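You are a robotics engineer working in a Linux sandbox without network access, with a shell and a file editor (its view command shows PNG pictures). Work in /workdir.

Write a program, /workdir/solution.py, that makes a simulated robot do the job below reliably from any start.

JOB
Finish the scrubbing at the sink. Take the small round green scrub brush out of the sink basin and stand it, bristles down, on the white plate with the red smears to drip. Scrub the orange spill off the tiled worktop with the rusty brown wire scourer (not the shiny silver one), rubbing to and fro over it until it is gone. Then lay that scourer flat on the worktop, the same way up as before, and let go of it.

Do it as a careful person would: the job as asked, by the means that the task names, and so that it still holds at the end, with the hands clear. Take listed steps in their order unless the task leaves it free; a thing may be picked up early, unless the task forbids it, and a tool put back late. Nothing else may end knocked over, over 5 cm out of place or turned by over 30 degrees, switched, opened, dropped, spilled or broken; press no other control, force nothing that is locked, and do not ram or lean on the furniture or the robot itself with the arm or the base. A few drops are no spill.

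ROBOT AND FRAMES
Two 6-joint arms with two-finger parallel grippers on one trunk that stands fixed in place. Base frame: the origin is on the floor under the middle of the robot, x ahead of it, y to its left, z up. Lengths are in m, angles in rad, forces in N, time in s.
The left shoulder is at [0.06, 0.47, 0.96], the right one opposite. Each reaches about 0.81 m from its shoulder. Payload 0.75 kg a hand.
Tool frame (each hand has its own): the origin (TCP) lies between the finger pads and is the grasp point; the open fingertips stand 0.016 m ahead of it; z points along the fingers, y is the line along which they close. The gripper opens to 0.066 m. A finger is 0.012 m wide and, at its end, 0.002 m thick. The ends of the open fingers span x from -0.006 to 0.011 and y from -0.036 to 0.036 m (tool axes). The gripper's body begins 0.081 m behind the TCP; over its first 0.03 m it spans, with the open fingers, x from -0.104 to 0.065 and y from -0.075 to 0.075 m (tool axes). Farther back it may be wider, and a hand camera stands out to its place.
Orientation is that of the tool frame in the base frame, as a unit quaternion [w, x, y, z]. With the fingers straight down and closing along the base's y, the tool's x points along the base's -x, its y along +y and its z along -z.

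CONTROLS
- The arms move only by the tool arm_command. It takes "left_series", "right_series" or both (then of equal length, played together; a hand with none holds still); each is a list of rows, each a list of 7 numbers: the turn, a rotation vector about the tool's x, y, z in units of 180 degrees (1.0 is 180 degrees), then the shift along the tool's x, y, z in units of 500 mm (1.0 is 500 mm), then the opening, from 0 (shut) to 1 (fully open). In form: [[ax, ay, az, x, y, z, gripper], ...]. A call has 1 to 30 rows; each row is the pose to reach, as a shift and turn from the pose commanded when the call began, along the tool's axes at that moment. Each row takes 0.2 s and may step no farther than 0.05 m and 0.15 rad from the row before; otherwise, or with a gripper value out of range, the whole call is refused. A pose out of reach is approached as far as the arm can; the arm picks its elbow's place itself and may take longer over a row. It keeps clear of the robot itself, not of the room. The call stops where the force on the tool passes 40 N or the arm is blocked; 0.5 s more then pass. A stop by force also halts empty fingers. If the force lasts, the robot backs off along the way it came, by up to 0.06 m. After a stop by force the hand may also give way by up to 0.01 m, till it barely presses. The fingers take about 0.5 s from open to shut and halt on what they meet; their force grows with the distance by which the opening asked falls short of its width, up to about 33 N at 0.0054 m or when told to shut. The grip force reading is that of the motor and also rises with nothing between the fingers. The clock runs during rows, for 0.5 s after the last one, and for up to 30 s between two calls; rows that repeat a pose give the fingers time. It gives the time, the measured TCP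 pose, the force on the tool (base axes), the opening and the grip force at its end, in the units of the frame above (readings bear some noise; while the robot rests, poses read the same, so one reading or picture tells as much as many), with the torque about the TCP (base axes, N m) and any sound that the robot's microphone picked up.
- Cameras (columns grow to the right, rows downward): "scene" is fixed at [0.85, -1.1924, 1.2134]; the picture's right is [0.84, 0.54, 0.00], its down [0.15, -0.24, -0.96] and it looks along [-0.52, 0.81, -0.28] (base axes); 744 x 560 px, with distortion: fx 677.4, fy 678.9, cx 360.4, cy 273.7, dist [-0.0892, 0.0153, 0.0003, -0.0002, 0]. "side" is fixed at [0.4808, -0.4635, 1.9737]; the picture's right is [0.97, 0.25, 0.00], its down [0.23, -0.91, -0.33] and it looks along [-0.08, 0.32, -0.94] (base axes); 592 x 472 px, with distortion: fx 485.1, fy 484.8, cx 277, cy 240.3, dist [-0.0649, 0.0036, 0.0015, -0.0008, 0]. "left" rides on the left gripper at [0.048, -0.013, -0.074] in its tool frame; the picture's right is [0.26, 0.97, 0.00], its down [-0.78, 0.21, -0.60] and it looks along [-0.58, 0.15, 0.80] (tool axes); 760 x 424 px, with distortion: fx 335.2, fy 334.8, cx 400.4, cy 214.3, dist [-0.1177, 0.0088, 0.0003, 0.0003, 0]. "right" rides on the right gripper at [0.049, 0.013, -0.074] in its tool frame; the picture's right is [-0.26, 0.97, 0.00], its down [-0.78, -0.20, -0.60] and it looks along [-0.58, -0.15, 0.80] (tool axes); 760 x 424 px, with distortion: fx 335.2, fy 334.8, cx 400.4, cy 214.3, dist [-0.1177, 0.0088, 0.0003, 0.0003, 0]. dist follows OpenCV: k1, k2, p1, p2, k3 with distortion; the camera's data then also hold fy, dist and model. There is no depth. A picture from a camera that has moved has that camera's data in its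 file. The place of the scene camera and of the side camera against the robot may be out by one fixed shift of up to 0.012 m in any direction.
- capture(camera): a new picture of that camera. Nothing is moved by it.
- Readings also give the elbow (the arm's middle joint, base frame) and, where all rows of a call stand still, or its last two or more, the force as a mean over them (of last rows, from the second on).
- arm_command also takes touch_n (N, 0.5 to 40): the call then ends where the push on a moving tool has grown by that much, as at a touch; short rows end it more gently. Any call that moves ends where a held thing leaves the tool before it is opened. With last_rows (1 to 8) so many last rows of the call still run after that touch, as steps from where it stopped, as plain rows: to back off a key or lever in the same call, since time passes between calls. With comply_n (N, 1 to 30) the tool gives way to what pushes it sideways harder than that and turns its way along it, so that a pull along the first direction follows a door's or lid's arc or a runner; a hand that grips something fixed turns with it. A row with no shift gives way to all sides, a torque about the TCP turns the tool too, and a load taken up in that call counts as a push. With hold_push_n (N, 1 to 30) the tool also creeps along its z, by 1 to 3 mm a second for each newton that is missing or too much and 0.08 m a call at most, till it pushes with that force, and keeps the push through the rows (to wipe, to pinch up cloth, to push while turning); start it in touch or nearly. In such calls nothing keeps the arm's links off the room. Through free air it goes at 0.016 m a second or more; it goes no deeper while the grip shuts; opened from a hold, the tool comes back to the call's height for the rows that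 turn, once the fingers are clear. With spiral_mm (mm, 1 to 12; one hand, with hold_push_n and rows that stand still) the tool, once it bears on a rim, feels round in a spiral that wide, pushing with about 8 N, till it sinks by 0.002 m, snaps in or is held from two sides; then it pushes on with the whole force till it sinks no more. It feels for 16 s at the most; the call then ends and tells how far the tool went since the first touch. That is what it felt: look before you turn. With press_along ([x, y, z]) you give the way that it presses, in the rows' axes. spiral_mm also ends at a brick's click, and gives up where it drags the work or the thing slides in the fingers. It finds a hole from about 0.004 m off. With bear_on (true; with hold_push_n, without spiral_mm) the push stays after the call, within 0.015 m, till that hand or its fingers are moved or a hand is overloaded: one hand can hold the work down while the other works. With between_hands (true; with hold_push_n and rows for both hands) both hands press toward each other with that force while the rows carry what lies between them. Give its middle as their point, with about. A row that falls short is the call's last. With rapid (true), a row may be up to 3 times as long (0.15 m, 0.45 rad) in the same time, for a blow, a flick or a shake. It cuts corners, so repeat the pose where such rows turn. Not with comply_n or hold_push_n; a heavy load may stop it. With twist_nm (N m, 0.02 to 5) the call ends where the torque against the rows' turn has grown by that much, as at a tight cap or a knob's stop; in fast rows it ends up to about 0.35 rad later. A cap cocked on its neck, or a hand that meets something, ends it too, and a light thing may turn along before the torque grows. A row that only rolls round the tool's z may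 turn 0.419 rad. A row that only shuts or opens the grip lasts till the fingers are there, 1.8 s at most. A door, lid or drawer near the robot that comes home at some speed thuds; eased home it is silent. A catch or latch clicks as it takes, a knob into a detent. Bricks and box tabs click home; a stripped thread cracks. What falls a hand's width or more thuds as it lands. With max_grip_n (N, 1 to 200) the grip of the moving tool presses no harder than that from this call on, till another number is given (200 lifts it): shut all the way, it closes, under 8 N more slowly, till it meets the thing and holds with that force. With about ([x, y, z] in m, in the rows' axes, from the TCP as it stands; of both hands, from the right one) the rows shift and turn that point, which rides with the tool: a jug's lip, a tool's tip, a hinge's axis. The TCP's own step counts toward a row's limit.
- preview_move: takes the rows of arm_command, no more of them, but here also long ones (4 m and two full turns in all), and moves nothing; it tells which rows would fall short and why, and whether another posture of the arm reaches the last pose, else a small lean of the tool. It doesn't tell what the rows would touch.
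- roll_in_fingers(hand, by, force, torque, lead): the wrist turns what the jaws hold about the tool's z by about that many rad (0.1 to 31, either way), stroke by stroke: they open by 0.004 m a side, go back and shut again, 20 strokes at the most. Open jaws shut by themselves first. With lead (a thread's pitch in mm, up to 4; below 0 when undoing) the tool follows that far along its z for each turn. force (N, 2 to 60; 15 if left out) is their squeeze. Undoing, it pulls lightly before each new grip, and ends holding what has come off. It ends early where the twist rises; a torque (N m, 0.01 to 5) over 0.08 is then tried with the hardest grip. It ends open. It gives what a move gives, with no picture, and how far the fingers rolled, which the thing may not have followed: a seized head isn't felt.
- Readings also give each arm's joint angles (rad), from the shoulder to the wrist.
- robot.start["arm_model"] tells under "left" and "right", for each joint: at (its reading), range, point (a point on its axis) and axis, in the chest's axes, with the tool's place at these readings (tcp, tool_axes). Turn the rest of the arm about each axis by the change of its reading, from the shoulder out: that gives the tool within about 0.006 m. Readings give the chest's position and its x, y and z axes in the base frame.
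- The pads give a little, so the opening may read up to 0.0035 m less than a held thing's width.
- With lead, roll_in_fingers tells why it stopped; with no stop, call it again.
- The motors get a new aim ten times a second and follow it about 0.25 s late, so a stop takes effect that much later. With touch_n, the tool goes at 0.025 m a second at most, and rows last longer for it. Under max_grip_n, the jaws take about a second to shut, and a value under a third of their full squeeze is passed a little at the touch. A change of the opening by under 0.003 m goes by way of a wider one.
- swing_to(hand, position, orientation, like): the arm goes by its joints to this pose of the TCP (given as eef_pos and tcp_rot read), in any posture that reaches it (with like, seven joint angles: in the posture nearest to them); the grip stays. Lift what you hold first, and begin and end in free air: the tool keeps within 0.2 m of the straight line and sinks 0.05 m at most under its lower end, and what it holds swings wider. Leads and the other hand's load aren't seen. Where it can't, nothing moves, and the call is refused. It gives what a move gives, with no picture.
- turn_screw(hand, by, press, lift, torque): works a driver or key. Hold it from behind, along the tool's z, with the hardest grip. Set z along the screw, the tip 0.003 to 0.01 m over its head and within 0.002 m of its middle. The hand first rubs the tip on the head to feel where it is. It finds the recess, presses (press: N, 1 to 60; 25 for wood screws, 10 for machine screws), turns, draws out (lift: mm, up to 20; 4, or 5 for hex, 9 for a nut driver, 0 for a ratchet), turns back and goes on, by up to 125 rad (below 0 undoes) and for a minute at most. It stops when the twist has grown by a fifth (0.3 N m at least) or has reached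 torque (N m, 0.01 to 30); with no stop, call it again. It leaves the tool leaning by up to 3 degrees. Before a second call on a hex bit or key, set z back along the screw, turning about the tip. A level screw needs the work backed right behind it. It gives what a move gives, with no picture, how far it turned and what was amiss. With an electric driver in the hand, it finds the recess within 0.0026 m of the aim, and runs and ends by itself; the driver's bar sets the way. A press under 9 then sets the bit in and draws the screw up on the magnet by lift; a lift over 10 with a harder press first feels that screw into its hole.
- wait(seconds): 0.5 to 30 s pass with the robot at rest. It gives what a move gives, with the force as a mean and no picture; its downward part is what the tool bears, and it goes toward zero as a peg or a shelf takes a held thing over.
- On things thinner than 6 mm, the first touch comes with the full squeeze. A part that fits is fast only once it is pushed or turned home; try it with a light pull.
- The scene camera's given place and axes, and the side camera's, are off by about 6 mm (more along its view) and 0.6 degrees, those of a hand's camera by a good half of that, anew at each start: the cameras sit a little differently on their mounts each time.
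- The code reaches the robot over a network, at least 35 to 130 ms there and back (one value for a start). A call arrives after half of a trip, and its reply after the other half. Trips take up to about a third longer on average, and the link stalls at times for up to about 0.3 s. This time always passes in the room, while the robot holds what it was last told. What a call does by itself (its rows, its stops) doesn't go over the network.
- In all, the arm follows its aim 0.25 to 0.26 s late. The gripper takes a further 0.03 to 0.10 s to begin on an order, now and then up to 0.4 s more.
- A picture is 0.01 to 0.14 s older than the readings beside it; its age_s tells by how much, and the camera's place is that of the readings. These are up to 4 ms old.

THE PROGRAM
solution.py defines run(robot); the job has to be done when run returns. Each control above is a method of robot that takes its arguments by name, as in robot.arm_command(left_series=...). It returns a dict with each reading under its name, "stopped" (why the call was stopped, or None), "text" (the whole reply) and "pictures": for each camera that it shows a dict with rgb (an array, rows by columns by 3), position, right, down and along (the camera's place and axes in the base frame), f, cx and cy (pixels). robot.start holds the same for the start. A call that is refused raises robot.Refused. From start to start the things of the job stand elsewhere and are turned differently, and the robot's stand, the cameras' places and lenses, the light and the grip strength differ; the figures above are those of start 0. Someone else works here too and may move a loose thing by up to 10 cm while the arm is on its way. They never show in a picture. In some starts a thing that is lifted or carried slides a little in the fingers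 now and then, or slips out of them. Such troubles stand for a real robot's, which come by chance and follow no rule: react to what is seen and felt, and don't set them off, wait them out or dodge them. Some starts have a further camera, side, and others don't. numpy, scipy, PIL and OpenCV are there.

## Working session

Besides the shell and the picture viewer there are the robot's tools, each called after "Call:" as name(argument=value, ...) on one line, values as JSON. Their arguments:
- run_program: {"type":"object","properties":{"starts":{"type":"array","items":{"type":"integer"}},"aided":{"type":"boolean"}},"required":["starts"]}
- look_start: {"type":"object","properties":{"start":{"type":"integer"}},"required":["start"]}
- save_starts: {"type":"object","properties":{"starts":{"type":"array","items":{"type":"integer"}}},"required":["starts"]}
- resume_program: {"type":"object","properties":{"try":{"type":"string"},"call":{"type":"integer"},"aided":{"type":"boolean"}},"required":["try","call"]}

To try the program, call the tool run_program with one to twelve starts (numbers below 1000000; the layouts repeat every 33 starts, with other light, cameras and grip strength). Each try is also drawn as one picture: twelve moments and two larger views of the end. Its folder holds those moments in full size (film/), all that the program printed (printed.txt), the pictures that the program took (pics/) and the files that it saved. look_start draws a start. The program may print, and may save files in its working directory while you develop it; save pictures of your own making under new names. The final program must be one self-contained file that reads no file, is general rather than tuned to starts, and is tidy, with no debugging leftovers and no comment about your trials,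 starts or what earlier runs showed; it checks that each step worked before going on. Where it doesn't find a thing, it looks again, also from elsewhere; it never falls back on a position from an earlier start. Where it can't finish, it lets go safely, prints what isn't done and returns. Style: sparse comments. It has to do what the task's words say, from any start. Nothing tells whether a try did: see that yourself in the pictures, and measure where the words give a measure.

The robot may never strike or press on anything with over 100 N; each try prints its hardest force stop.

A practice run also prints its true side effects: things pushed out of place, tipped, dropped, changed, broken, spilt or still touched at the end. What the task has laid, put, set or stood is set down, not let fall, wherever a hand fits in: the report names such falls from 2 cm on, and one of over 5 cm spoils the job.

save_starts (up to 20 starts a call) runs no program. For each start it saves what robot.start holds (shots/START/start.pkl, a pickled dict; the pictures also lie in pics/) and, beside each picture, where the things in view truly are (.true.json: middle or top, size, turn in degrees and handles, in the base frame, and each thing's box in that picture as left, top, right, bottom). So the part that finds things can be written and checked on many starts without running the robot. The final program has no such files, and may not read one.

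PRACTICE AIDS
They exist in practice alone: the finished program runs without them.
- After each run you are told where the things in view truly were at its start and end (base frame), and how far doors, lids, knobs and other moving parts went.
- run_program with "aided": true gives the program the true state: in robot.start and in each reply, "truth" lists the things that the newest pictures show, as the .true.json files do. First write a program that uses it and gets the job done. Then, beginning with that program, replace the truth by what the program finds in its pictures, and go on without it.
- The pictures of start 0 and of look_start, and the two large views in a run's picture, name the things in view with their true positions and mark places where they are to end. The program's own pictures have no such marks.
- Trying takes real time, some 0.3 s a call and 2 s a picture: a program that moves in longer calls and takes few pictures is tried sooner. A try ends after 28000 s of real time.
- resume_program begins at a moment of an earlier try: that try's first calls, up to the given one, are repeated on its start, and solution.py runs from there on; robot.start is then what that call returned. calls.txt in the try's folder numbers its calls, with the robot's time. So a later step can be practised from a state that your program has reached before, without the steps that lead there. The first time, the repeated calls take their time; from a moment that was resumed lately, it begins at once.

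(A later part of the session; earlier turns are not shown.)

```bash
cd /workdir; wc -l src/*.py dev/*.py; cat src/00_head.py src/10_view.py src/15_blobs.py
```

```text
    95 src/00_head.py
    77 src/10_view.py
    48 src/15_blobs.py
   267 src/20_arm.py
    40 src/30_brush.py
    71 src/31_white.py
    46 src/32_scourer.py
    36 src/33_spill.py
   100 src/40_plan.py
    96 src/50_kitchen.py
   129 src/60_brushjob.py
   136 src/70_scrubjob.py
     7 src/90_run.py
    45 dev/common.py
  1171 dev/core.py
     5 dev/crop.py
    60 dev/dbg.py
    20 dev/e1.py
    26 dev/e2.py
    17 dev/e3.py
    39 dev/e4.py
    16 dev/e5.py
    14 dev/e6.py
    30 dev/e7.py
     9 dev/ed.py
    15 dev/grips.py
    13 dev/helpers.py
     6 dev/last.py
    34 dev/lib0.py
    15 dev/mont.py
    27 dev/mosaic.py
    19 dev/o1.py
    21 dev/o2.py
     8 dev/o3.py
     9 dev/res.py
     7 dev/setup.py
    27 dev/shape.py
    20 dev/t2h.py
    18 dev/tab.py
    15 dev/tarm.py
    18 dev/tbrush.py
    32 dev/tips.py
    15 dev/tplan.py
    10 dev/trel.py
    23 dev/tri.py
    45 dev/truecam.py
     8 dev/tsc0.py
    17 dev/tsc1.py
    14 dev/tsp.py
    14 dev/tsq.py
     9 dev/tsq2.py
    15 dev/twhite.py
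     4 dev/v.py
  3078 total
"""Stand the scrub brush on the plate, scrub the spill away and lay the scourer down."""
import itertools

import cv2
import numpy as np
from scipy.optimize import least_squares
from scipy.spatial.transform import Rotation

UP = np.array([0.0, 0.0, 1.0])
FINGERS_DOWN = np.diag([-1.0, 1.0, -1.0])

# The robot.
UPPER_ARM, FOREARM, HAND = 0.306, 0.3, 0.2
WRIST_REACH = 0.59
FULL_OPENING = 0.066
OPEN, SHUT = 1.0, 0.0
FINGERTIP = 0.016
PAD = np.array([0.003, 0.0, 0.0])
TIP = np.array([0.004, 0.0, FINGERTIP])
EYE = np.array([0.0485, -0.013, -0.074])
TIP_CORNERS = np.array([[0.009, -0.0338, FINGERTIP], [0.009, 0.0338, FINGERTIP]])
HAND_SPHERES = np.array(
    [[x, y, -0.096, 0.016] for x in (-0.02, 0.02) for y in (-0.06, 0.0, 0.06)]
    + [[0.0, -0.045, -0.06, 0.022], [0.0, 0.045, -0.06, 0.022], [0.05, 0.0, -0.08, 0.018],
       [-0.082, 0.0, -0.112, 0.03], [0.0, 0.0, -0.14, 0.03], [0.0, 0.0, -0.2, 0.028]])

CARRY_Z = 0.985
ROAM_Z = 1.02
PIN_TILT, ASIDE_TILT = 0.97, 0.47

# The furniture's sizes; those of the sink count from its near left corner.
WORKTOP_Z = 0.903
RIM_Z = 0.915
BASIN_Z = 0.696
BASIN_MIDDLE = np.array([0.24, -0.33])
BASIN_HALF = np.array([0.193, 0.28])
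SPOUT = np.array([0.268, -0.335, 1.155])
LEDGE = np.array([0.034, -0.038])
FRONT_EDGE = -0.14
FRONT_STEP = np.array([-0.05, 0.095])

# The things' sizes; outlines are (height, radius).
BRUSH_HALF = np.array([0.0325, 0.029])
BRUSH_GRIP_HEIGHT = 0.028
BRUSH_CAP = [(0.031, 0.985), (0.034, 0.98), (0.038, 0.95), (0.042, 0.895), (0.049, 0.765), (0.0525, 0.62), (0.054, 0.2)]
PLATE_RADIUS = 0.0993
PLATE_HEIGHT = 0.02
WELL_Z = WORKTOP_Z + 0.005
SCOURER_RADIUS = 0.037
SCOURER_Z = WORKTOP_Z + 0.0175


class Failed(Exception):
    """A step could not be done."""


def turn(vector):
    return Rotation.from_rotvec(vector).as_matrix()


def turn_of(matrix):
    return Rotation.from_matrix(matrix).as_rotvec()


def attitude(yaw, tilt=0.0, lean=0.0):
    """Tool axes: fingers down, tilted forward about the closing line, which itself slopes by lean."""
    angles = np.stack(np.broadcast_arrays(yaw, lean, np.negative(tilt)), -1)
    return Rotation.from_euler('ZXY', angles).as_matrix() @ FINGERS_DOWN


def at_height(point, z):
    return np.array([point[0], point[1], z])


def unit(vector):
    return vector / np.maximum(np.linalg.norm(vector, axis=-1, keepdims=True), 1e-9)


def heading(angle):
    return np.stack([np.cos(angle), np.sin(angle)], -1)


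def apart(a, b):
    return np.linalg.norm(np.asarray(a)[..., :2] - np.asarray(b)[..., :2], axis=-1)


def box_distance(points, middle, half, radius):
    """Signed distance from a rounded rectangle, negative inside."""
    beyond = np.abs(points[..., :2] - middle) - half + radius
    return np.linalg.norm(np.maximum(beyond, 0), axis=-1) + np.minimum(beyond.max(-1), 0) - radius


def lathe(outline, count=48):
    ring = heading(np.linspace(0, 2 * np.pi, count, endpoint=False))
    return np.concatenate([np.c_[ring * radius, np.full(count, z)] for z, radius in outline])
class View:
    """A picture with its camera."""

    def __init__(self, picture):
        self.rgb = np.ascontiguousarray(picture['rgb'])
        self.position = np.array(picture['position'], float)
        self.axes = np.array([picture['right'], picture['down'], picture['along']], float)
        self.focal = np.array([picture['f'], picture.get('fy', picture['f'])], float)
        self.centre = np.array([picture['cx'], picture['cy']], float)
        self.dist = np.array(picture.get('dist', np.zeros(5)), float)
        self.hidden = np.ones(self.rgb.shape[:2], bool)
        self.hidden[1:-1, 1:-1] = False
        # The camera may truly be turned about the pivot by some slack (rad).
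        self.pivot, self.slack = self.position, 0.015

    def local(self, points):
        return (np.asarray(points, float) - self.position) @ self.axes.T

    def project(self, points):
        local = self.local(points)
        x, y = np.moveaxis(local[..., :2] / np.maximum(local[..., 2:], 1e-6), -1, 0)
        k1, k2, p1, p2, k3 = self.dist
        r2 = x * x + y * y
        gain = 1 + r2 * (k1 + r2 * (k2 + r2 * k3))
        bent = np.stack([x * gain + 2 * p1 * x * y + p2 * (r2 + 2 * x * x),
                         y * gain + 2 * p2 * x * y + p1 * (r2 + 2 * y * y)], -1)
        return np.where(r2[..., None] < 3.6, bent * self.focal + self.centre, -1e4)

    def straighten(self, pixels):
        matrix = np.array([[self.focal[0], 0, self.centre[0]], [0, self.focal[1], self.centre[1]], [0, 0, 1]])
        pixels = np.asarray(pixels, float).reshape(-1, 1, 2)
        return cv2.undistortPointsIter(pixels, matrix, self.dist, None, None, (3, 30, 1e-6))[:, 0]

    def rays(self, pixels):
        flat = self.straighten(pixels)
        return unit(np.c_[flat, np.ones(len(flat))] @ self.axes)

    def on_plane(self, pixels, z):
        rays = self.rays(pixels)
        return self.position + rays * ((z - self.position[2]) / np.minimum(rays[:, 2:], -1e-3))

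    def sample(self, image, points):
        """The image's values at a grid of points."""
        pixels = self.project(points).astype(np.float32)
        return cv2.remap(image.astype(np.float32), pixels[..., 0], pixels[..., 1], cv2.INTER_LINEAR)

    def sees(self, points):
        return self.sample(~self.hidden, np.reshape(points, (1, -1, 3)))[0] > 0.99

    def correct(self, rotation):
        self.axes = self.axes @ turn(rotation).T
        self.position = self.pivot + turn(rotation) @ (self.position - self.pivot)

    def square_up(self):
        """Correct the camera's turn by the room's edges, which run along the base's axes; None if too few."""
        grey = cv2.GaussianBlur(cv2.cvtColor(self.rgb, cv2.COLOR_RGB2GRAY), (0, 0), 0.8)
        lines = cv2.createLineSegmentDetector(scale=0.7, quant=1.2).detect(grey)[0]
        ends = np.zeros((0, 2, 2)) if lines is None else lines.reshape(-1, 2, 2)
        lengths = np.linalg.norm(ends[:, 0] - ends[:, 1], axis=1)
        columns, rows = np.clip(ends.mean(1), 0, np.subtract(grey.shape[::-1], 1)).astype(int).T
        usable = (lengths > 18) & ~morph(self.hidden, cv2.MORPH_DILATE, 10)[rows, columns]
        if usable.sum() < 12:
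            return None
        normals, lengths = unit(np.cross(self.rays(ends[usable, 0]), self.rays(ends[usable, 1]))), lengths[usable]

        def misfit(rotation):
            return np.abs(normals @ np.swapaxes(turn(rotation), -1, -2)).min(-1) / (0.006 + 0.5 / lengths)

        trials = np.array(list(itertools.product(np.linspace(-3, 3, 13) * self.slack, repeat=3)))
        support = np.exp(-0.5 * misfit(trials) ** 2) @ lengths / 40 - 0.5 * ((trials / self.slack) ** 2).sum(1)
        if support.max() < 8:
            return None
        rotation = least_squares(lambda x: np.r_[1.5 * np.tanh(misfit(x) / 1.5), x / self.slack],
                                 trials[np.argmax(support)]).x
        self.correct(rotation)
        return rotation

def disc(radius):
    size = 2 * max(int(round(radius)), 1) + 1
    return cv2.getStructuringElement(cv2.MORPH_ELLIPSE, (size, size))


def morph(mask, operation, radius):
    return cv2.morphologyEx(mask.astype(np.uint8), operation, disc(radius)) > 0


def blur(image, sigma):
    return cv2.GaussianBlur(image.astype(np.float32), (0, 0), sigma)


def blobs(mask, least_area, most=12):
    """The mask's connected parts, largest first."""
    _, labels, stats, _ = cv2.connectedComponentsWithStats(mask.astype(np.uint8))
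    order = 1 + np.argsort(-stats[1:, cv2.CC_STAT_AREA])[:most]
    return [labels == label for label in order if stats[label, cv2.CC_STAT_AREA] >= least_area]


def outline_of(blob):
    return max(cv2.findContours(blob.astype(np.uint8), cv2.RETR_EXTERNAL, cv2.CHAIN_APPROX_NONE)[0], key=len)[:, 0]


class Silhouette:
    """A convex blob, as its extent in each direction in which its edge is in plain sight."""

    def __init__(self, view, blob, margin=5):
        self.view = view
        pixels = cv2.convexHull(outline_of(blob))[:, 0]
        free = ~morph(view.hidden, cv2.MORPH_DILATE, margin)[pixels[:, 1], pixels[:, 0]]
        normals = heading(np.linspace(0, 2 * np.pi, 48, endpoint=False))
        extents = view.straighten(pixels) @ normals.T
        seen = free[extents.argmax(0)]
        self.share = seen.mean()
        self.normals, self.extents = normals[seen], extents.max(0)[seen] + 0.5 / view.focal[0]
        self.ray = unit(np.r_[2 * (extents.max(0)[:, None] * normals).mean(0), 1] @ view.axes)
        self.half_angle = np.arccos(np.clip(view.rays(pixels) @ view.rays(pixels).T, -1, 1)).max() / 2
        self.noise = 0.8 + 0.015 * self.half_angle * view.focal[0]

    def guess(self, radius):
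        return self.view.position + self.ray * radius / np.sin(self.half_angle)

    def misfit(self, points):
        """In pixels, against the hull of a model's points."""
        local = self.view.local(points)
        flat = local[:, :2] / np.maximum(local[:, 2:], 1e-3)
        return ((flat @ self.normals.T).max(0) - self.extents) * self.view.focal[0]
```

```bash
cd /workdir; cat src/20_arm.py; cat dev/e7.py dev/setup.py dev/dbg.py
```

```text
def find_tip_corners(view, position, axes):
    """Pixels of the open fingertips' corners, or None where they don't stand out."""
    bright = cv2.GaussianBlur(view.rgb.max(-1).astype(np.float32), (0, 0), 0.7)
    corners, half, zoom = [], 36, 3
    for corner in TIP_CORNERS:
        u, v = view.project(position + axes @ (corner - [0.005, 0, 0])).astype(int) - half
        patch = cv2.resize(bright[v:v + 2 * half, u:u + 2 * half], None, fx=zoom, fy=zoom,
                           interpolation=cv2.INTER_CUBIC)
        dark, light = np.percentile(patch, [3, 70])
        fingers = blobs(patch < dark + 0.4 * (light - dark), 100)
        if light < 1.6 * dark + 15 or not fingers:
            return None
        pixels = (cv2.convexHull(outline_of(fingers[0]))[:, 0] + 0.5) / zoom - 0.5 + [u, v]
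        rays = view.rays(pixels) @ axes
        eye = (view.position - position) @ axes
        points = eye + rays * (FINGERTIP - eye[2]) / rays[:, 2:]
        pixel = pixels[np.argmax(points[:, 0] - 0.6 * np.sign(corner[1]) * points[:, 1])]
        if np.abs(pixel - [u + half, v + half]).max() > half - 2:
            return None
        corners.append(pixel)
    return np.array(corners)


def camera_shift(view, position, axes):
    """How far a hand's camera sits from its given place (tool axes), told by the fingertips."""
    corners = find_tip_corners(view, position, axes)
    if corners is None:
        return None
    fit = least_squares(lambda shift: np.r_[
        (view.project(position + (TIP_CORNERS - shift) @ axes.T) - corners).ravel(), shift / 0.004],
        np.zeros(3), x_scale=0.001)
    return fit.x if fit.cost < 12 else None


def finger_mask(view, position, axes, width):
    """The part of a hand camera's picture that the fingers cover."""
    mask = np.zeros(view.hidden.shape, np.uint8)
    tip = np.array([[0.009, 0.0008, 0.016], [0.009, 0.003, 0.016], [-0.001, 0.003, 0.016], [-0.001, 0.0008, 0.016]])
    root = np.array([[0.019, 0.003, -0.05], [0.027, 0.036, -0.05], [-0.02, 0.036, -0.05], [-0.02, 0.003, -0.05]])
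    finger = np.concatenate([tip + (root - tip) * along for along in np.linspace(0, 1.4, 29)])
    for sign in (-1, 1):
        points = (finger + [0, width / 2, 0]) * [1, sign, 1]
        pixels = view.project(position + points @ axes.T)
        cv2.fillConvexPoly(mask, cv2.convexHull(pixels[pixels[:, 0] > -1e3].astype(np.int32)), 1)
    return mask > 0


class Arm:
    """One arm, moved by poses in the base frame."""

    def __init__(self, robot, side):
        self.robot, self.side = robot, side
        self.reading = robot.start
        self.outward = 1 if side == 'left' else -1
        self.shoulder = np.array(robot.start['arm_model'][side]['point'][1]) + robot.start['chest position']
        self.aim, self.commanded_axes = self.position, self.read_axes
        self.opening = OPEN
        self.camera_shifts, self.skews = [], []
        self.calibrate(View(robot.start['pictures'][side]))

    @property
    def position(self):
        return np.array(self.reading[self.side + '_eef_pos'])

    @property
    def read_axes(self):
        return Rotation.from_quat(np.roll(self.reading[self.side + '_tcp_rot'], -1)).as_matrix()

    @property
    def axes(self):
        return turn(self.skew(self.position)) @ self.read_axes

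    @property
    def aim_axes(self):
        return turn(self.skew(self.aim)) @ self.commanded_axes

    @property
    def width(self):
        return self.reading[self.side + '_grip_width']

    def bearing(self, point):
        return np.arctan2(point[1] - self.shoulder[1], point[0] - self.shoulder[0])

    def skew(self, position):
        """The hand's true turn against its readings, which stays the same in the arm's own plane."""
        roll, pitch, yaw = np.median(self.skews, axis=0) if self.skews else np.zeros(3)
        across = unit(np.cross(UP, position - self.shoulder))
        return roll * np.cross(across, UP) + pitch * across + yaw * UP

    def posture(self, position, axes):
        """Elbow, wrist and whether the pose is well within reach; also for arrays of poses."""
        fingers = unit(axes[..., 2] - np.cross(self.skew(position), axes[..., 2]))
        wrist = position - HAND * fingers
        span = wrist - self.shoulder
        length = np.linalg.norm(span, axis=-1, keepdims=True)
        across = unit(np.cross(UP, span))
        along = (length ** 2 + UPPER_ARM ** 2 - FOREARM ** 2) / (2 * length)
        rise = np.sqrt(np.maximum(UPPER_ARM ** 2 - along ** 2, 0))
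        elbow = self.shoulder + (along * span + rise * np.cross(span, across)) / length
        forearm = unit(wrist - elbow)
        bend = np.arccos(np.clip((forearm * fingers).sum(-1), -1, 1))
        hinge = unit(np.cross(forearm, fingers))
        reached = ((length[..., 0] < WRIST_REACH) & (apart(wrist, self.shoulder) > 0.14)
                   & (bend > 0.2) & (bend < 2.1)
                   & ((hinge * across).sum(-1) > -0.1) & ((hinge * axes[..., 1]).sum(-1) > -0.8))
        return elbow, wrist, reached

    def reaches(self, position, axes):
        return self.posture(position, axes)[2]

    def upright(self, position, yaw):
        """Tool axes with the fingers as nearly straight down as the reach allows."""
        hinge = np.cross(np.r_[heading(self.bearing(position)), 0], UP)
        axes = turn(hinge * np.arange(0, 0.6, 0.015)[:, None]) @ attitude(yaw)
        reached = self.reaches(position, axes)
        return axes[np.argmax(reached) if reached.any() else -1]

    def clearance(self, position, axes, distance):
        """Least gap between the hand or forearm and the room, whose distance function is given."""
        elbow, wrist, _ = self.posture(position, axes)
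        hand = position[..., None, :] + np.einsum('...ij,kj->...ki', axes, HAND_SPHERES[:, :3])
        along = np.linspace(0.05, 1, 14)
        forearm = wrist[..., None, :] + (elbow - wrist)[..., None, :] * along[:, None]
        return np.minimum((distance(hand) - HAND_SPHERES[:, 3]).min(-1),
                          (distance(forearm) - np.where(along < 0.4, 0.025, 0.017)).min(-1))

    def look(self):
        return self.calibrate(View(self.robot.capture(camera=self.side)['pictures'][self.side]))

    def calibrate(self, view):
        position, axes = self.position, self.read_axes
        wide_open = self.width > FULL_OPENING - 0.0008
        shift = camera_shift(view, position, axes) if wide_open and len(self.camera_shifts) < 7 else None
        if shift is not None:
            self.camera_shifts.append(shift)
        if self.camera_shifts:
            view.position += axes @ np.median(self.camera_shifts, axis=0)
        view.hidden |= finger_mask(view, position, axes, self.width)
        view.pivot, view.slack = position, 0.018 if len(self.skews) > 2 else 0.04
        skew = self.skew(position)
        view.correct(skew)
        rotation = view.square_up() if wide_open and position[2] > CARRY_Z else None
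        if rotation is not None:
            self.skews.append((skew + rotation) @ turn(UP * self.bearing(position)))
        view.slack = 0.018
        return view

    def cover(self, view):
        """The part of another camera's picture that this arm and what it holds may hide."""
        position, axes = self.position, self.axes
        elbow, wrist, _ = self.posture(position, axes)
        centres = np.r_[position + HAND_SPHERES[:, :3] @ axes.T, np.linspace(wrist, elbow, 12),
                        [position - 0.035 * axes[:, 2], position]]
        radii = np.r_[HAND_SPHERES[:, 3] + 0.012, np.full(12, 0.03), 0.045, 0.048]
        mask = np.zeros(view.hidden.shape, np.uint8)
        for pixel, depth, radius in zip(view.project(centres), view.local(centres)[:, 2], radii):
            if depth > 0.05:
                cv2.circle(mask, pixel.astype(int).tolist(), int(view.focal[0] * radius / depth), 1, -1)
        return mask > 0

    def play(self, poses, then=None, **options):
        """One row for each pose, then maybe a new opening. Returns why it ended early, or None."""
        for first in range(0, len(poses), 30):
            part = [(position, turn(-self.skew(position)) @ axes) for position, axes in poses[first:first + 30]]
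            rows = [np.r_[turn_of(self.commanded_axes.T @ axes) / np.pi, (position - self.aim) @ self.commanded_axes / 0.5,
                          self.opening].tolist() for position, axes in part]
            if then is not None and first + 30 >= len(poses):
                self.opening = rows[-1][-1] = then
            self.reading = self.robot.arm_command(**{self.side + '_series': rows}, **options)
            why = self.reading['stopped'] or ('out of reach' if 'out of reach' in self.reading['text'] else None)
            if why is None:
                self.aim, self.commanded_axes = part[-1]
                continue
            if "row's line" in why:
                way = unit(part[-1][0] - self.aim)
                self.aim = self.aim + way * (way @ (self.position - self.aim))
            else:
                self.aim, self.commanded_axes = self.position, self.read_axes
            return why
        return None

    def poses(self, waypoints, step):
        """Straight lines from the aim through (position, axes) waypoints, kept within the arm's length."""
        poses, start, start_axes = [], self.aim, self.aim_axes
        for position, axes in waypoints:
            rotation = turn_of(axes @ start_axes.T)
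            count = int(np.ceil(max(np.linalg.norm(position - start) / step, np.linalg.norm(rotation) / 0.11) - 1e-6))
            for share in np.linspace(0, 1, count + 1)[1:]:
                between, between_axes = start + (position - start) * share, turn(rotation * share) @ start_axes
                span = self.posture(between, between_axes)[1] - self.shoulder
                poses.append((between - unit(span) * max(np.linalg.norm(span) - 0.6, 0), between_axes))
            start, start_axes = position, axes
        return poses or [(start, start_axes)]

    def through(self, waypoints, step=0.03, rest=0, **options):
        poses = self.poses(waypoints, step)
        return self.play(poses + poses[-1:] * rest, **options)

    def move(self, position, axes=None, **options):
        return self.through([(position, self.aim_axes if axes is None else axes)], **options)

    def shift(self, offset, **options):
        return self.move(self.aim + offset, **options)

    def jaws(self, opening):
        return self.move(self.aim, then=opening)

    def settle(self, position, axes, tolerance=0.0015, **options):
        """Bring the measured pose, which the soft joints leave off the aim, to the one asked."""
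        for _ in range(3):
            error = position - self.position
            if np.linalg.norm(error) < tolerance:
                break
            why = self.move(self.aim + error, axes @ self.axes.T @ self.aim_axes, step=0.015, **options)
            if why:
                return why
        return None

    def travel(self, position, axes, room, height):
        """Up to the height, across and down; drawn toward the shoulder where the room is in the way."""
        def raised(point, drawn):
            return at_height(point[:2] - drawn * heading(self.bearing(point)), max(point[2], height))

        def cost(route):
            places, attitudes = map(np.array, zip(*self.poses(route, 0.02)))
            gap = np.minimum(self.clearance(places, attitudes, room), room(places) - 0.02)
            return (0.2 + (np.maximum(0.035 - gap, 0) / 0.01) ** 2 + 0.5 * ~self.reaches(places, attitudes)).sum()

        for step in (0.03, 0.012):
            why = self.through(min(([(raised(self.aim, first), self.aim_axes), (raised(position, last), axes), (position, axes)]
                                    for first, last in itertools.product((0, 0.04, 0.08, 0.12), repeat=2)), key=cost), step)
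            if why is None or np.linalg.norm(self.position - position) < 0.02:
                return
            if 'left the tool' in why:
                break
        raise Failed(f'the {self.side} arm stopped on its way: {why}')

    def viewpoint(self, point, distance, room, lowest, slant):
        """A pose from which the camera sees the point between the fingers, slant off their line."""
        swivel, tilt, scale = (values.ravel() for values in np.meshgrid(
            np.arange(-1.5, 1.51, 0.15), np.arange(-0.6, 0.81, 0.1), np.arange(0.7, 2.01, 0.1)))
        axes = attitude(self.bearing(point) + swivel, tilt)
        eye = EYE * [1, self.outward, 1]
        sight = axes @ np.r_[-np.sin(slant) * unit(eye[:2]), np.cos(slant)]
        position = point - sight * distance * scale[:, None] - axes @ eye
        gap = self.clearance(position, axes, room)
        over_rim = point - sight * max(RIM_Z - point[2], 0) / -np.minimum(sight[:, 2:], -0.1)
        if point[2] < WORKTOP_Z - 0.05:
            gap = np.minimum(gap, room(over_rim) + 0.01)
        cost = (swivel ** 2 + ((tilt + 0.1) / 0.6) ** 2 + (np.log(scale) / 0.3) ** 2
                + (np.maximum(0.05 - gap, 0) / 0.01) ** 2)
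        cost[~self.reaches(position, axes) | (position[:, 2] < lowest)] = np.inf
        best = np.argmin(cost)
        if cost[best] > 20:
            raise Failed(f'the {self.side} hand has no view of the place')
        return position[best], axes[best]

    def touch_down(self, expected):
        """Lower the hand till it bears on something near the expected height of the TCP."""
        last = np.inf
        for _ in range(5):
            if self.move(at_height(self.aim, expected - 0.03), step=0.003, touch_n=5) is None:
                return False
            if self.position[2] > last - 0.001:
                return True
            last = self.position[2]
        return False
def _run(robot):
    k,T=_setup(robot); job=ScrubJob(k); arm,helper=k.left,k.right
    mode='pin' if T['palm scrub brush'][0] in (0.501,0.526) else 'side'; _log('@',mode)
    scene=lambda: robot.capture(camera='scene')
    sc=job.seek([T['worn rusty scourer']])
    place,yaw=plan_release(arm,helper,k.sink,k.plate,k.spill.middle,False)
    axes=attitude(yaw); back=np.r_[heading(yaw),0]
    arm.travel(at_height(sc+0.045*back,0.96),axes,k.room,CARRY_Z); arm.look()
    arm.move(at_height(arm.aim,0.922),step=0.015); arm.touch_down(0.919); job.level=level=arm.position[2]
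    arm.move(at_height(sc+0.02*back,level),step=0.015)
    arm.move(at_height(place,level)+0.024*back,step=0.015); arm.look()
    middle=arm.position-0.024*back; pin=attitude(yaw,PIN_TILT)
    if mode=='pin':
        arm.move(arm.aim+0.003*back,attitude(yaw,-0.3))
        pinning=at_height(middle-0.006*back,WORKTOP_Z+0.027)-pin@TIP
    else:
        pin=attitude(yaw,0.85); pinning=at_height(middle-0.046*back,WORKTOP_Z+0.014)-pin@TIP
    helper.travel(pinning-0.06*pin[:,2]+0.02*UP,pin,k.room,ROAM_Z); helper.jaws(0.35)
    helper.move(pinning+0.015*UP,step=0.02); helper.settle(pinning+0.02*UP,pin,0.005)
    for _ in range(2): helper.shift(min(pinning[2]-helper.position[2],0)*UP,step=0.01)
    scene(); arm.look()
    for d in (0.012,0.008,0.006) if mode=='pin' else (0.02,0.01,0.008):
        arm.shift(-d*back,step=0.005); arm.look()
    scene()
    helper.shift(0.03*UP-0.06*pin[:,2],step=0.015); arm.look()
    arm.move(arm.aim+0.004*UP,axes); arm.look(); scene()
    arm.jaws(SHUT); arm.look(); scene()
    k.park(helper)
    job.rub(arm,k.spill.cells); arm.look()
    job.seek([job.lay(arm)])
def _setup(robot,P=None):
    T={t['name']:np.array(t['centre']) for t in robot.start.get('truth') or [] if 'centre' in t}
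    k=Kitchen(robot); P=T['side plate'][:2] if P is None else np.array(P); k.plate=P; k.sink=Sink(P+[-0.16,-0.145])
    k.worker=k.nearer(P-[0,0.02]); k.helper=k.other(k.worker)
    class S: middle=P+[-0.165,-0.005]; plate=P
    g=grid(S.middle,0.08,0.005,0).reshape(-1,3); S.cells=g[apart(g,S.middle)<0.068][:,:2]; k.spill=S
    return k,T
import time as _time, traceback as _tb
_LOG = []
def _log(*a):
    _LOG.append(' '.join(str(x) for x in a))
    with open('log.txt', 'a') as f: f.write(_LOG[-1] + '\n')
def _fmt(x):
    if isinstance(x, np.ndarray):
        if x.shape == (3, 3):
            y, l, t = np.degrees(Rotation.from_matrix(x @ FINGERS_DOWN).as_euler('ZXY')); return f'<y{y:.0f} t{-t:.0f} l{l:.0f}>'
        return str(np.round(x, 4).tolist()) if x.size < 8 else f'arr{x.shape}'
    if isinstance(x, (float, np.floating)): return f'{x:.4g}'
    if isinstance(x, (tuple, list)): return '(' + ', '.join(_fmt(i) for i in x[:5]) + ')'
    if isinstance(x, Arm): return x.side
    if type(x).__name__ in ('Brush', 'Scourer'): return type(x).__name__ + '{' + ' '.join(k + '=' + _fmt(v) for k, v in vars(x).items() if k not in ('foot',)) + '}'
    if x is None or isinstance(x, (int, str, bool, np.bool_)): return str(x)
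    return type(x).__name__
def _trace(owner, name, enter=False):
    f = owner[name] if isinstance(owner, dict) else getattr(owner, name)
    def g(*a, **k):
        if enter: _log('>>', name, *[_fmt(x) for x in a[1:]])
        try: r = f(*a, **k)
        except Failed as e:
            _log('!!', name, e); raise
        if r is not None or not enter: _log('   ==', name, _fmt(r))
        return r
    if isinstance(owner, dict): owner[name] = g
    else: setattr(owner, name, g)
class _Proxy:
    def __init__(s, r): s.r = r; s.start = r.start; s.Refused = r.Refused; s.n = 0
    def __getattr__(s, name):
        def call(**k):
            s.n += 1
            r = getattr(s.r, name)(**k)
            if name == 'capture':
                _log(f'#{s.n} pic', k['camera'], *[(t['name'][:10], t['centre'], t.get('yaw')) for t in r.get('truth') or [] if 'palm' in t['name'] or 'rusty' in t['name']])
            return r
        return call
_play = Arm.play
def _lplay(a, poses, **o):
    why = _play(a, poses, **o); r = a.reading; h = a.side
    _log(f'#{a.robot.n} {h[0]} n{len(poses)} t{r["time"]}', r[h + '_eef_pos'], _fmt(a.axes), 'lag', ((a.position - poses[-1][0]) * 1000).round(1).tolist(), 'F', r[h + '_force'], 'w', r[h + '_grip_width'], r[h + '_finger_force'], o or '', (why or '')[:70])
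    return why
Arm.play = _lplay
for _n in ('find_brush', 'plan_brush_grip', 'find_scourer', 'plan_release'):
    if _n in globals(): _trace(globals(), _n)
_trace(WhiteEdge, 'locate')
_si = Spill.__init__
def _sp(s, *a):
    _si(s, *a); _log('   == spill', _fmt(s.middle), 'contrast %.2f' % s.contrast, len(s.cells), s.whole)
Spill.__init__ = _sp
for _c in [c for c in list(globals().values()) if isinstance(c, type) and c.__name__ in ('Job', 'Kitchen', 'BrushJob', 'ScrubJob')]:
    for _n, _f in list(vars(_c).items()):
        if callable(_f) and not _n.startswith('_') and _n not in ('room', 'other', 'fixed_views', 'nearer', 'distance', 'hints', 'check_hold', 'make_way'): _trace(_c, _n, True)
_run = run
def run(robot):
    t0 = _time.time()
    try: _run(_Proxy(robot))
    except Exception:
        _log(_tb.format_exc()); print(_tb.format_exc()[-500:] if "Failed" not in _tb.format_exc()[-150:] else "")
    print('real %.0f s;' % (_time.time() - t0), 'failures:', sorted({l.split(' ', 2)[2] for l in _LOG if l.startswith('!!')}))
```

```bash
cd /workdir; cat src/30_brush.py src/31_white.py src/32_scourer.py src/33_spill.py src/40_plan.py
```

```text
def green_blobs(view):
    red, green, blue = np.moveaxis(blur(view.rgb, 0.8), -1, 0)
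    excess = green - np.maximum(red, blue)
    found = []
    for core in blobs(morph((excess > 0.17 * green + 4) & (green > 1.5 * blue), cv2.MORPH_OPEN, 1), 40):
        level = 0.4 * np.median(excess[core])
        found += blobs(morph(core, cv2.MORPH_DILATE, 3) & (excess > level), 30, most=1)
    return found


class Brush:
    """The brush's pose, fitted to the outline of its green cap."""

    CAP = lathe(BRUSH_CAP) * [*BRUSH_HALF, 1] - UP * BRUSH_GRIP_HEIGHT

    def __init__(self, silhouette, floor):
        view = silhouette.view
        guess = silhouette.guess(BRUSH_HALF.mean()) - 0.012 * UP
        height = guess[2] if floor is None else floor + BRUSH_GRIP_HEIGHT
        doubt = 1.0 if floor is None else 0.008 + view.slack * apart(guess, view.pivot)

        def axes(state):
            return turn([state[4], state[5], 0]) @ turn(UP * state[3])

        def misfit(state):
            return np.r_[silhouette.misfit(self.CAP @ axes(state).T + state[:3]) / silhouette.noise,
                         (state[2] - height) / doubt, state[4:] / view.slack]

        fit = min((least_squares(misfit, np.r_[guess, yaw, 0, 0], x_scale=[0.01, 0.01, 0.01, 1, 0.1, 0.1],
                                 loss='soft_l1', max_nfev=25) for yaw in (0.0, 1.05, 2.1)), key=lambda f: f.cost)
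        self.middle, self.yaw, self.axis = fit.x[:3], fit.x[3], axes(fit.x)[:, 2]
        self.foot = self.middle - self.axis * BRUSH_GRIP_HEIGHT
        self.misfit = np.sqrt(np.mean(fit.fun ** 2))
        self.share = silhouette.share


def find_brush(view, floor=None):
    silhouettes = [Silhouette(view, blob) for blob in green_blobs(view)]
    fits = [Brush(silhouette, floor) for silhouette in silhouettes if silhouette.share > 0.35]
    return min((fit for fit in fits if fit.misfit < 0.9), key=lambda fit: fit.misfit / fit.share, default=None)
def grid(middle, half, cell, z):
    """Points of a level square."""
    steps = np.arange(-half, half + cell / 2, cell)
    x, y = np.meshgrid(middle[0] + steps, middle[1] + steps, indexing='ij')
    return np.stack([x, y, np.full_like(x, z)], -1)


def logs(view):
    return np.log(blur(view.rgb, 0.8) + 8)


class WhiteEdge:
    """The level outline of a white thing, as points with outward normals."""

    def __init__(self, points, normals, z, inner):
        self.points, self.normals = np.c_[points, np.full(len(points), z)], np.c_[normals, np.zeros(len(points))]
        self.inner = np.c_[inner, np.full(len(inner), z)]

    def search(self, view, guess, reach):
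        """The place near the guess where the outline best parts white from darker."""
        band = 0.013
        places = grid(guess, reach, 0.008, 0).reshape(-1, 1, 3)
        whiteness = logs(view).min(-1)
        top = np.percentile(whiteness[~view.hidden], 98)
        whiteness[view.hidden] = np.nan
        within = view.sample(whiteness, places + self.points - band * self.normals)
        without = view.sample(whiteness, places + self.points + band * self.normals)
        inner = view.sample(whiteness, places + self.inner)
        steps = np.where((within > 0) & (without > 0), np.clip((within - without) / 0.12 - 0.3, -1, 1), 0)
        dark = np.where(inner > 0, np.clip((top - inner - 0.15) / 0.3, 0, 1), 0)
        return places[np.argmax(steps.mean(1) - dark.mean(1)), 0]

    def locate(self, view, guess, reach):
        """Its place (x, y) and the share of its outline that was seen there."""
        offsets = np.linspace(-0.024, 0.024, 49)
        whiteness = logs(view).min(-1)
        whiteness[morph(view.hidden, cv2.MORPH_DILATE, 4)] = np.nan
        state, share = np.r_[self.search(view, guess, reach)[:2], np.zeros(4)], 0.0

        def apparent(state):
            true = self.points + [state[0], state[1], state[2]]
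            return view.pivot + (true - view.pivot) @ turn(state[3:]).T

        for spread in (0.02, 0.01, 0.005):
            points = apparent(state)
            profile = view.sample(whiteness, points[:, None] + self.normals[:, None] * offsets[:, None])
            profile[profile < 2] = np.nan
            drop = np.nan_to_num(profile[:, :-4] - profile[:, 4:])
            pick = np.argmax(np.sqrt(np.maximum(drop, 0)) * np.exp(-0.5 * (offsets[2:-2] / spread) ** 2), axis=1)
            seen = drop[np.arange(len(pick)), pick] > 0.06
            if seen.sum() < 8:
                return state[:2], 0.0
            edge = points + self.normals * offsets[2:-2][pick, None]
            fit = least_squares(lambda s: np.r_[((apparent(s) - edge) * self.normals).sum(1)[seen] / 0.002,
                                                s[2] / 0.003, s[3:] / view.slack * 1.5],
                                state, loss='cauchy', f_scale=1.5, x_scale=0.01)
            state, share = fit.x, (np.abs(fit.fun[:-4]) < 1.5).sum() / len(points)
        return state[:2], share


def plate_edge():
    ring = heading(np.linspace(0, 2 * np.pi, 60, endpoint=False))
    return WhiteEdge(ring * PLATE_RADIUS, ring, WORKTOP_Z + PLATE_HEIGHT, np.r_[ring[::4] * 0.075, ring[::8] * 0.04])


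def sink_edge():
    radius = 0.03
    run, arc = np.arange(radius, 0.3, 0.01)[:, None], heading(np.linspace(np.pi / 2, np.pi, 8))
    points = np.r_[run * [1, 0], arc * radius + [radius, -radius], run * [0, -1]]
    normals = np.r_[np.tile([0, 1], (len(run), 1)), arc, np.tile([-1, 0], (len(run), 1))]
    return WhiteEdge(points, normals, RIM_Z - 0.004, (points - 0.025 * normals)[::3])
def ring_mean(values, weights, inner, outer):
    """Weighted mean over a ring round each cell, and the share of the ring that has weight."""
    steps = np.arange(-int(outer), int(outer) + 1)
    radius = np.hypot(*np.meshgrid(steps, steps))
    kernel = ((radius >= inner) & (radius <= outer)).astype(np.float32)
    total, share = (cv2.filter2D(np.float32(image), -1, kernel / kernel.sum(), borderType=cv2.BORDER_CONSTANT)
                    for image in (values * weights, weights))
    return total / np.maximum(share, 0.05), share


def find_scourer(view, guess, reach):
    """The middle of the dark, wiry, rust-coloured disc near the guess, or None."""
    cell = 0.003
    points = grid(guess, reach + 0.05, cell, SCOURER_Z)
    colour, shade = logs(view), np.log(view.rgb.mean(-1) + 25)
    grain = np.clip(blur(np.abs(blur(shade, 0.7) - blur(shade, 2.2)), 2) / 0.025 - 0.5, 0, 1)
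    clear = ~morph(view.hidden, cv2.MORPH_DILATE, 4)
    seen = view.sample(clear, points) > 0.99
    layers = [view.sample(image, points) for image in (shade, grain, colour[..., 0] - colour[..., 2])]
    (dark, share), (wiry, _), (rust, _) = (ring_mean(layer, seen, 0.012 / cell, 0.033 / cell) for layer in layers)
    (light, around), (rough, _) = (ring_mean(layer, seen, 0.046 / cell, 0.06 / cell) for layer in layers[:2])
    score = (np.clip((light - dark) / 0.45, 0, 1.3) * (wiry - 0.7 * rough) * np.clip((rust - 0.08) / 0.14, 0, 1)
             * (share > 0.6) * (around > 0.3) * (apart(points, guess) < reach))
    best = np.unravel_index(np.argmax(score), score.shape)
    if score[best] < 0.45:
        return None
    wire = np.minimum(grain, np.clip((light[best] - blur(shade, 1.5)) / 0.3, 0, 1))
    return centre_scourer(view, np.where(clear, wire, np.nan), points[best])


def centre_scourer(view, wire, middle):
    """Refine its middle from where the wire ends along each spoke."""
    spokes, radii = heading(np.linspace(0, 2 * np.pi, 60, endpoint=False)), np.arange(0.026, 0.056, 0.0005)
    for _ in range(2):
        profile = view.sample(wire + 1, middle + np.c_[spokes, np.zeros(60)][:, None] * radii[:, None]) - 1
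        blind = ~(profile >= 0)
        ends = np.cumsum(np.where(blind, 0, profile - 0.5), axis=1).argmax(1)
        usable = ~(blind & (radii < radii[ends, None] + 0.003)).any(1)
        if usable.sum() < 25:
            break
        slant = (middle - view.position)[:2] / (view.position - middle)[2]
        expected = np.hypot(SCOURER_RADIUS, 0.02 * (spokes @ slant))
        fit = least_squares(lambda s: np.r_[(expected + s[2] + spokes @ s[:2] - radii[ends])[usable], s[2]],
                            np.zeros(3), loss='cauchy', f_scale=0.0015)
        middle = middle + [fit.x[0], fit.x[1], 0]
    return middle
def yellow_map(view, points):
    """How yellow the worktop is at a grid of points, and where that was seen."""
    colour = logs(view)
    yellow = view.sample(colour[..., 1] - colour[..., 2], points)
    red = view.sample(colour[..., 0] - colour[..., 1], points)
    seen = view.sample(~morph(view.hidden, cv2.MORPH_DILATE, 4), points) > 0.99
    return np.where(seen, np.minimum(blur(yellow, 0.7), 3 * red), 0), seen


class Spill:
    """The broadest patch of orange on the worktop near the plate."""

    CELL = 0.002

    def __init__(self, view, plate):
        self.plate = plate
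        self.points = grid(plate, 0.28, self.CELL, WORKTOP_Z)
        yellow, seen = yellow_map(view, self.points)
        body = cv2.erode(cv2.medianBlur(yellow, 5), disc(0.018 / self.CELL), borderValue=0)
        peak = np.unravel_index(np.argmax(body), body.shape)
        distance = apart(self.points, self.points[peak])
        self.surround = (distance > 0.09) & (distance < 0.16)
        tiles = np.median(np.r_[0, yellow[seen & self.surround]])
        self.contrast = np.median(yellow[distance < 0.018]) - tiles
        wet = morph(yellow > tiles + 0.5 * self.contrast, cv2.MORPH_OPEN, 1)
        self.wet = next((blob for blob in blobs(wet, 1) if blob[peak]), distance < 0.018)
        self.cells = self.points[self.wet][:, :2]
        self.middle = self.cells.mean(0)
        self.whole = seen[morph(self.wet, cv2.MORPH_DILATE, 4)].all()

    def residue(self, view, plate, scourer):
        """The places in and round it that are still orange."""
        yellow, seen = yellow_map(view, self.points)
        tiles = np.median(np.r_[0, yellow[seen & self.surround]])
        wet = morph(yellow > tiles + 0.5 * self.contrast, cv2.MORPH_OPEN, 1)
        return self.points[wet & morph(self.wet, cv2.MORPH_DILATE, 0.01 / self.CELL)][:, :2]
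class Sink:
    """The sink with its tap and the worktop round it."""

    def __init__(self, corner):
        self.corner = np.array(corner[:2])
        self.spout = SPOUT + at_height(corner, 0)
        self.ledge = at_height(self.corner + LEDGE, RIM_Z)

    def inside(self, points):
        """How far inside the basin's walls."""
        taper = 0.015 * np.clip((RIM_Z - points[..., 2]) / (RIM_Z - BASIN_Z), 0, 1)
        return -box_distance(points, self.corner + BASIN_MIDDLE, BASIN_HALF, 0.06) - taper

    def margin(self, places):
        """How far places on the worktop lie from its front edge and from the sink."""
        x, y = np.moveaxis(places[..., :2] - self.corner, -1, 0)
        step = np.hypot(np.maximum(x - FRONT_STEP[0], 0), np.maximum(y - FRONT_STEP[1], 0))
        return np.minimum(np.minimum(x - FRONT_EDGE, y), step)

    def distance(self, points):
        inside, above = self.inside(points), points[..., 2] - RIM_Z
        walls = np.hypot(np.maximum(inside, 0), np.maximum(above, 0)) + np.minimum(np.maximum(inside, above), 0)
        arch = np.clip(points, self.spout, self.spout + [0.22, 0, 0.2])
        stem = np.clip(points, self.spout + [0.21, -0.12, -0.25], self.spout + [0.22, 0, 0])
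        tap = np.minimum(np.linalg.norm(points - arch, axis=-1), np.linalg.norm(points - stem, axis=-1)) - 0.03
        return np.minimum(np.minimum(walls, tap), points[..., 2] - BASIN_Z)


def brush_width(angle):
    """Across a line turned by angle from the brush's short axis."""
    return 2 * np.hypot(BRUSH_HALF[0] * np.sin(angle), BRUSH_HALF[1] * np.cos(angle))


def plan_brush_grip(arm, sink, foot, brush_yaw, goal):
    """The best (cost, tool axes, turn about the vertical) to take a standing brush to the goal."""
    grip, goal_grip = foot + UP * BRUSH_GRIP_HEIGHT, goal + UP * BRUSH_GRIP_HEIGHT
    swivels = np.radians(np.arange(-120, 121, 5))
    yaws, goal_yaws = arm.bearing(foot) + swivels, arm.bearing(goal) + swivels
    best = (np.inf, None, None)
    for tilt, lean in itertools.product(np.radians(np.arange(-30, 51, 5)), np.radians(np.arange(-15, 16, 5))):
        axes = attitude(goal_yaws, tilt, lean)
        usable = arm.reaches(goal_grip, axes) & arm.reaches(goal_grip + 0.03 * UP, axes)
        if not usable.any():
            continue
        goal_yaw = goal_yaws[usable][np.argmin(np.abs(swivels[usable]))]
        axes = attitude(yaws, tilt, lean)
        stations = [grip - back * axes[..., 2] for back in (0.0, 0.06)]
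        gap = np.min([arm.clearance(station, axes, sink.distance) for station in stations], axis=0)
        reached = np.all([arm.reaches(station, axes) for station in stations], axis=0)
        cost = ((brush_width(yaws - brush_yaw) - 2 * BRUSH_HALF[1]) / 0.001 + (lean / 0.13) ** 2
                + (np.maximum(0.035 - gap, 0) / 0.011) ** 2 + ((tilt - 0.3) / 0.55) ** 2 + (swivels / 1.6) ** 2)
        cost[~reached | (gap < 0.002)] = np.inf
        pick = np.argmin(cost)
        if cost[pick] < best[0]:
            best = (cost[pick], axes[pick], goal_yaw - yaws[pick])
    return best


def plan_release(holder, helper, sink, plate, near, shared):
    """Where to lay the scourer, and the yaw at which the helper can reach in between the holder's fingers."""
    places = grid(near, 0.12, 0.01, SCOURER_Z).reshape(-1, 1, 3)
    swivels = np.arange(-0.8, 0.81, 0.1)
    yaws = helper.bearing(near) + swivels
    pin, aside = attitude(yaws, PIN_TILT), attitude(yaws, -ASIDE_TILT)
    tips = places + 0.02 * UP - pin @ TIP
    reached = (holder.reaches(places + 0.03 * UP, attitude(yaws)) & holder.reaches(places - 0.06 * aside[..., 2], aside)
               & helper.reaches(tips, pin) & helper.reaches(tips - 0.05 * pin[..., 2], pin))
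    if shared:
        reached &= helper.reaches(places + 0.08 * UP, attitude(helper.bearing(near)))
    stretch = np.linalg.norm(helper.posture(tips, pin)[1] - helper.shoulder, axis=-1)
    cost = ((apart(places, near) / 0.08) ** 2 + ((swivels + 0.15 * holder.outward) / 0.5) ** 2
            + (np.maximum(0.085 - sink.margin(places), 0) / 0.015) ** 2 + (np.maximum(stretch - 0.54, 0) / 0.02) ** 2
            + (np.maximum(PLATE_RADIUS + 0.075 - apart(places, plate), 0) / 0.01) ** 2)
    cost[~reached] = np.inf
    place, yaw = np.unravel_index(np.argmin(cost), cost.shape)
    if not reached[place, yaw]:
        raise Failed('there is no place for the scourer that both hands reach')
    return places[place, 0, :2], yaws[yaw]


def polar(places, middle):
    """Radius and angle round the middle; the angle is zero on the robot's side."""
    x, y = np.moveaxis(middle - places[..., :2], -1, 0)
    return np.hypot(x, y), np.arctan2(y, x)


def plan_strokes(cells, sink, plate):
    """Strokes to and fro over the cells, in lanes that curve round the plate."""
    radii, angles = polar(cells, plate)
    inner = max(radii.min() + 0.015, PLATE_RADIUS + 0.04)
    outer = max(radii.max() - 0.02, inner)
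    for radius in np.linspace(outer, inner, int(np.ceil((outer - inner) / 0.03)) + 1):
        lane = angles[np.abs(np.maximum(radii, inner) - radius) < 0.04]
        if len(lane):
            middle, half = (lane.min() + lane.max()) / 2, max(np.ptp(lane) / 2, 0.03 / radius)
            arc = plate - radius * heading(middle + np.linspace(-half, half, 40))
            arc = arc[sink.margin(arc) > 0.012]
            arc[:, 1] = np.maximum(arc[:, 1], sink.corner[1] + 0.035)
            if len(arc):
                yield from (arc[0], arc[-1]) * 2 + (arc[0],)
```

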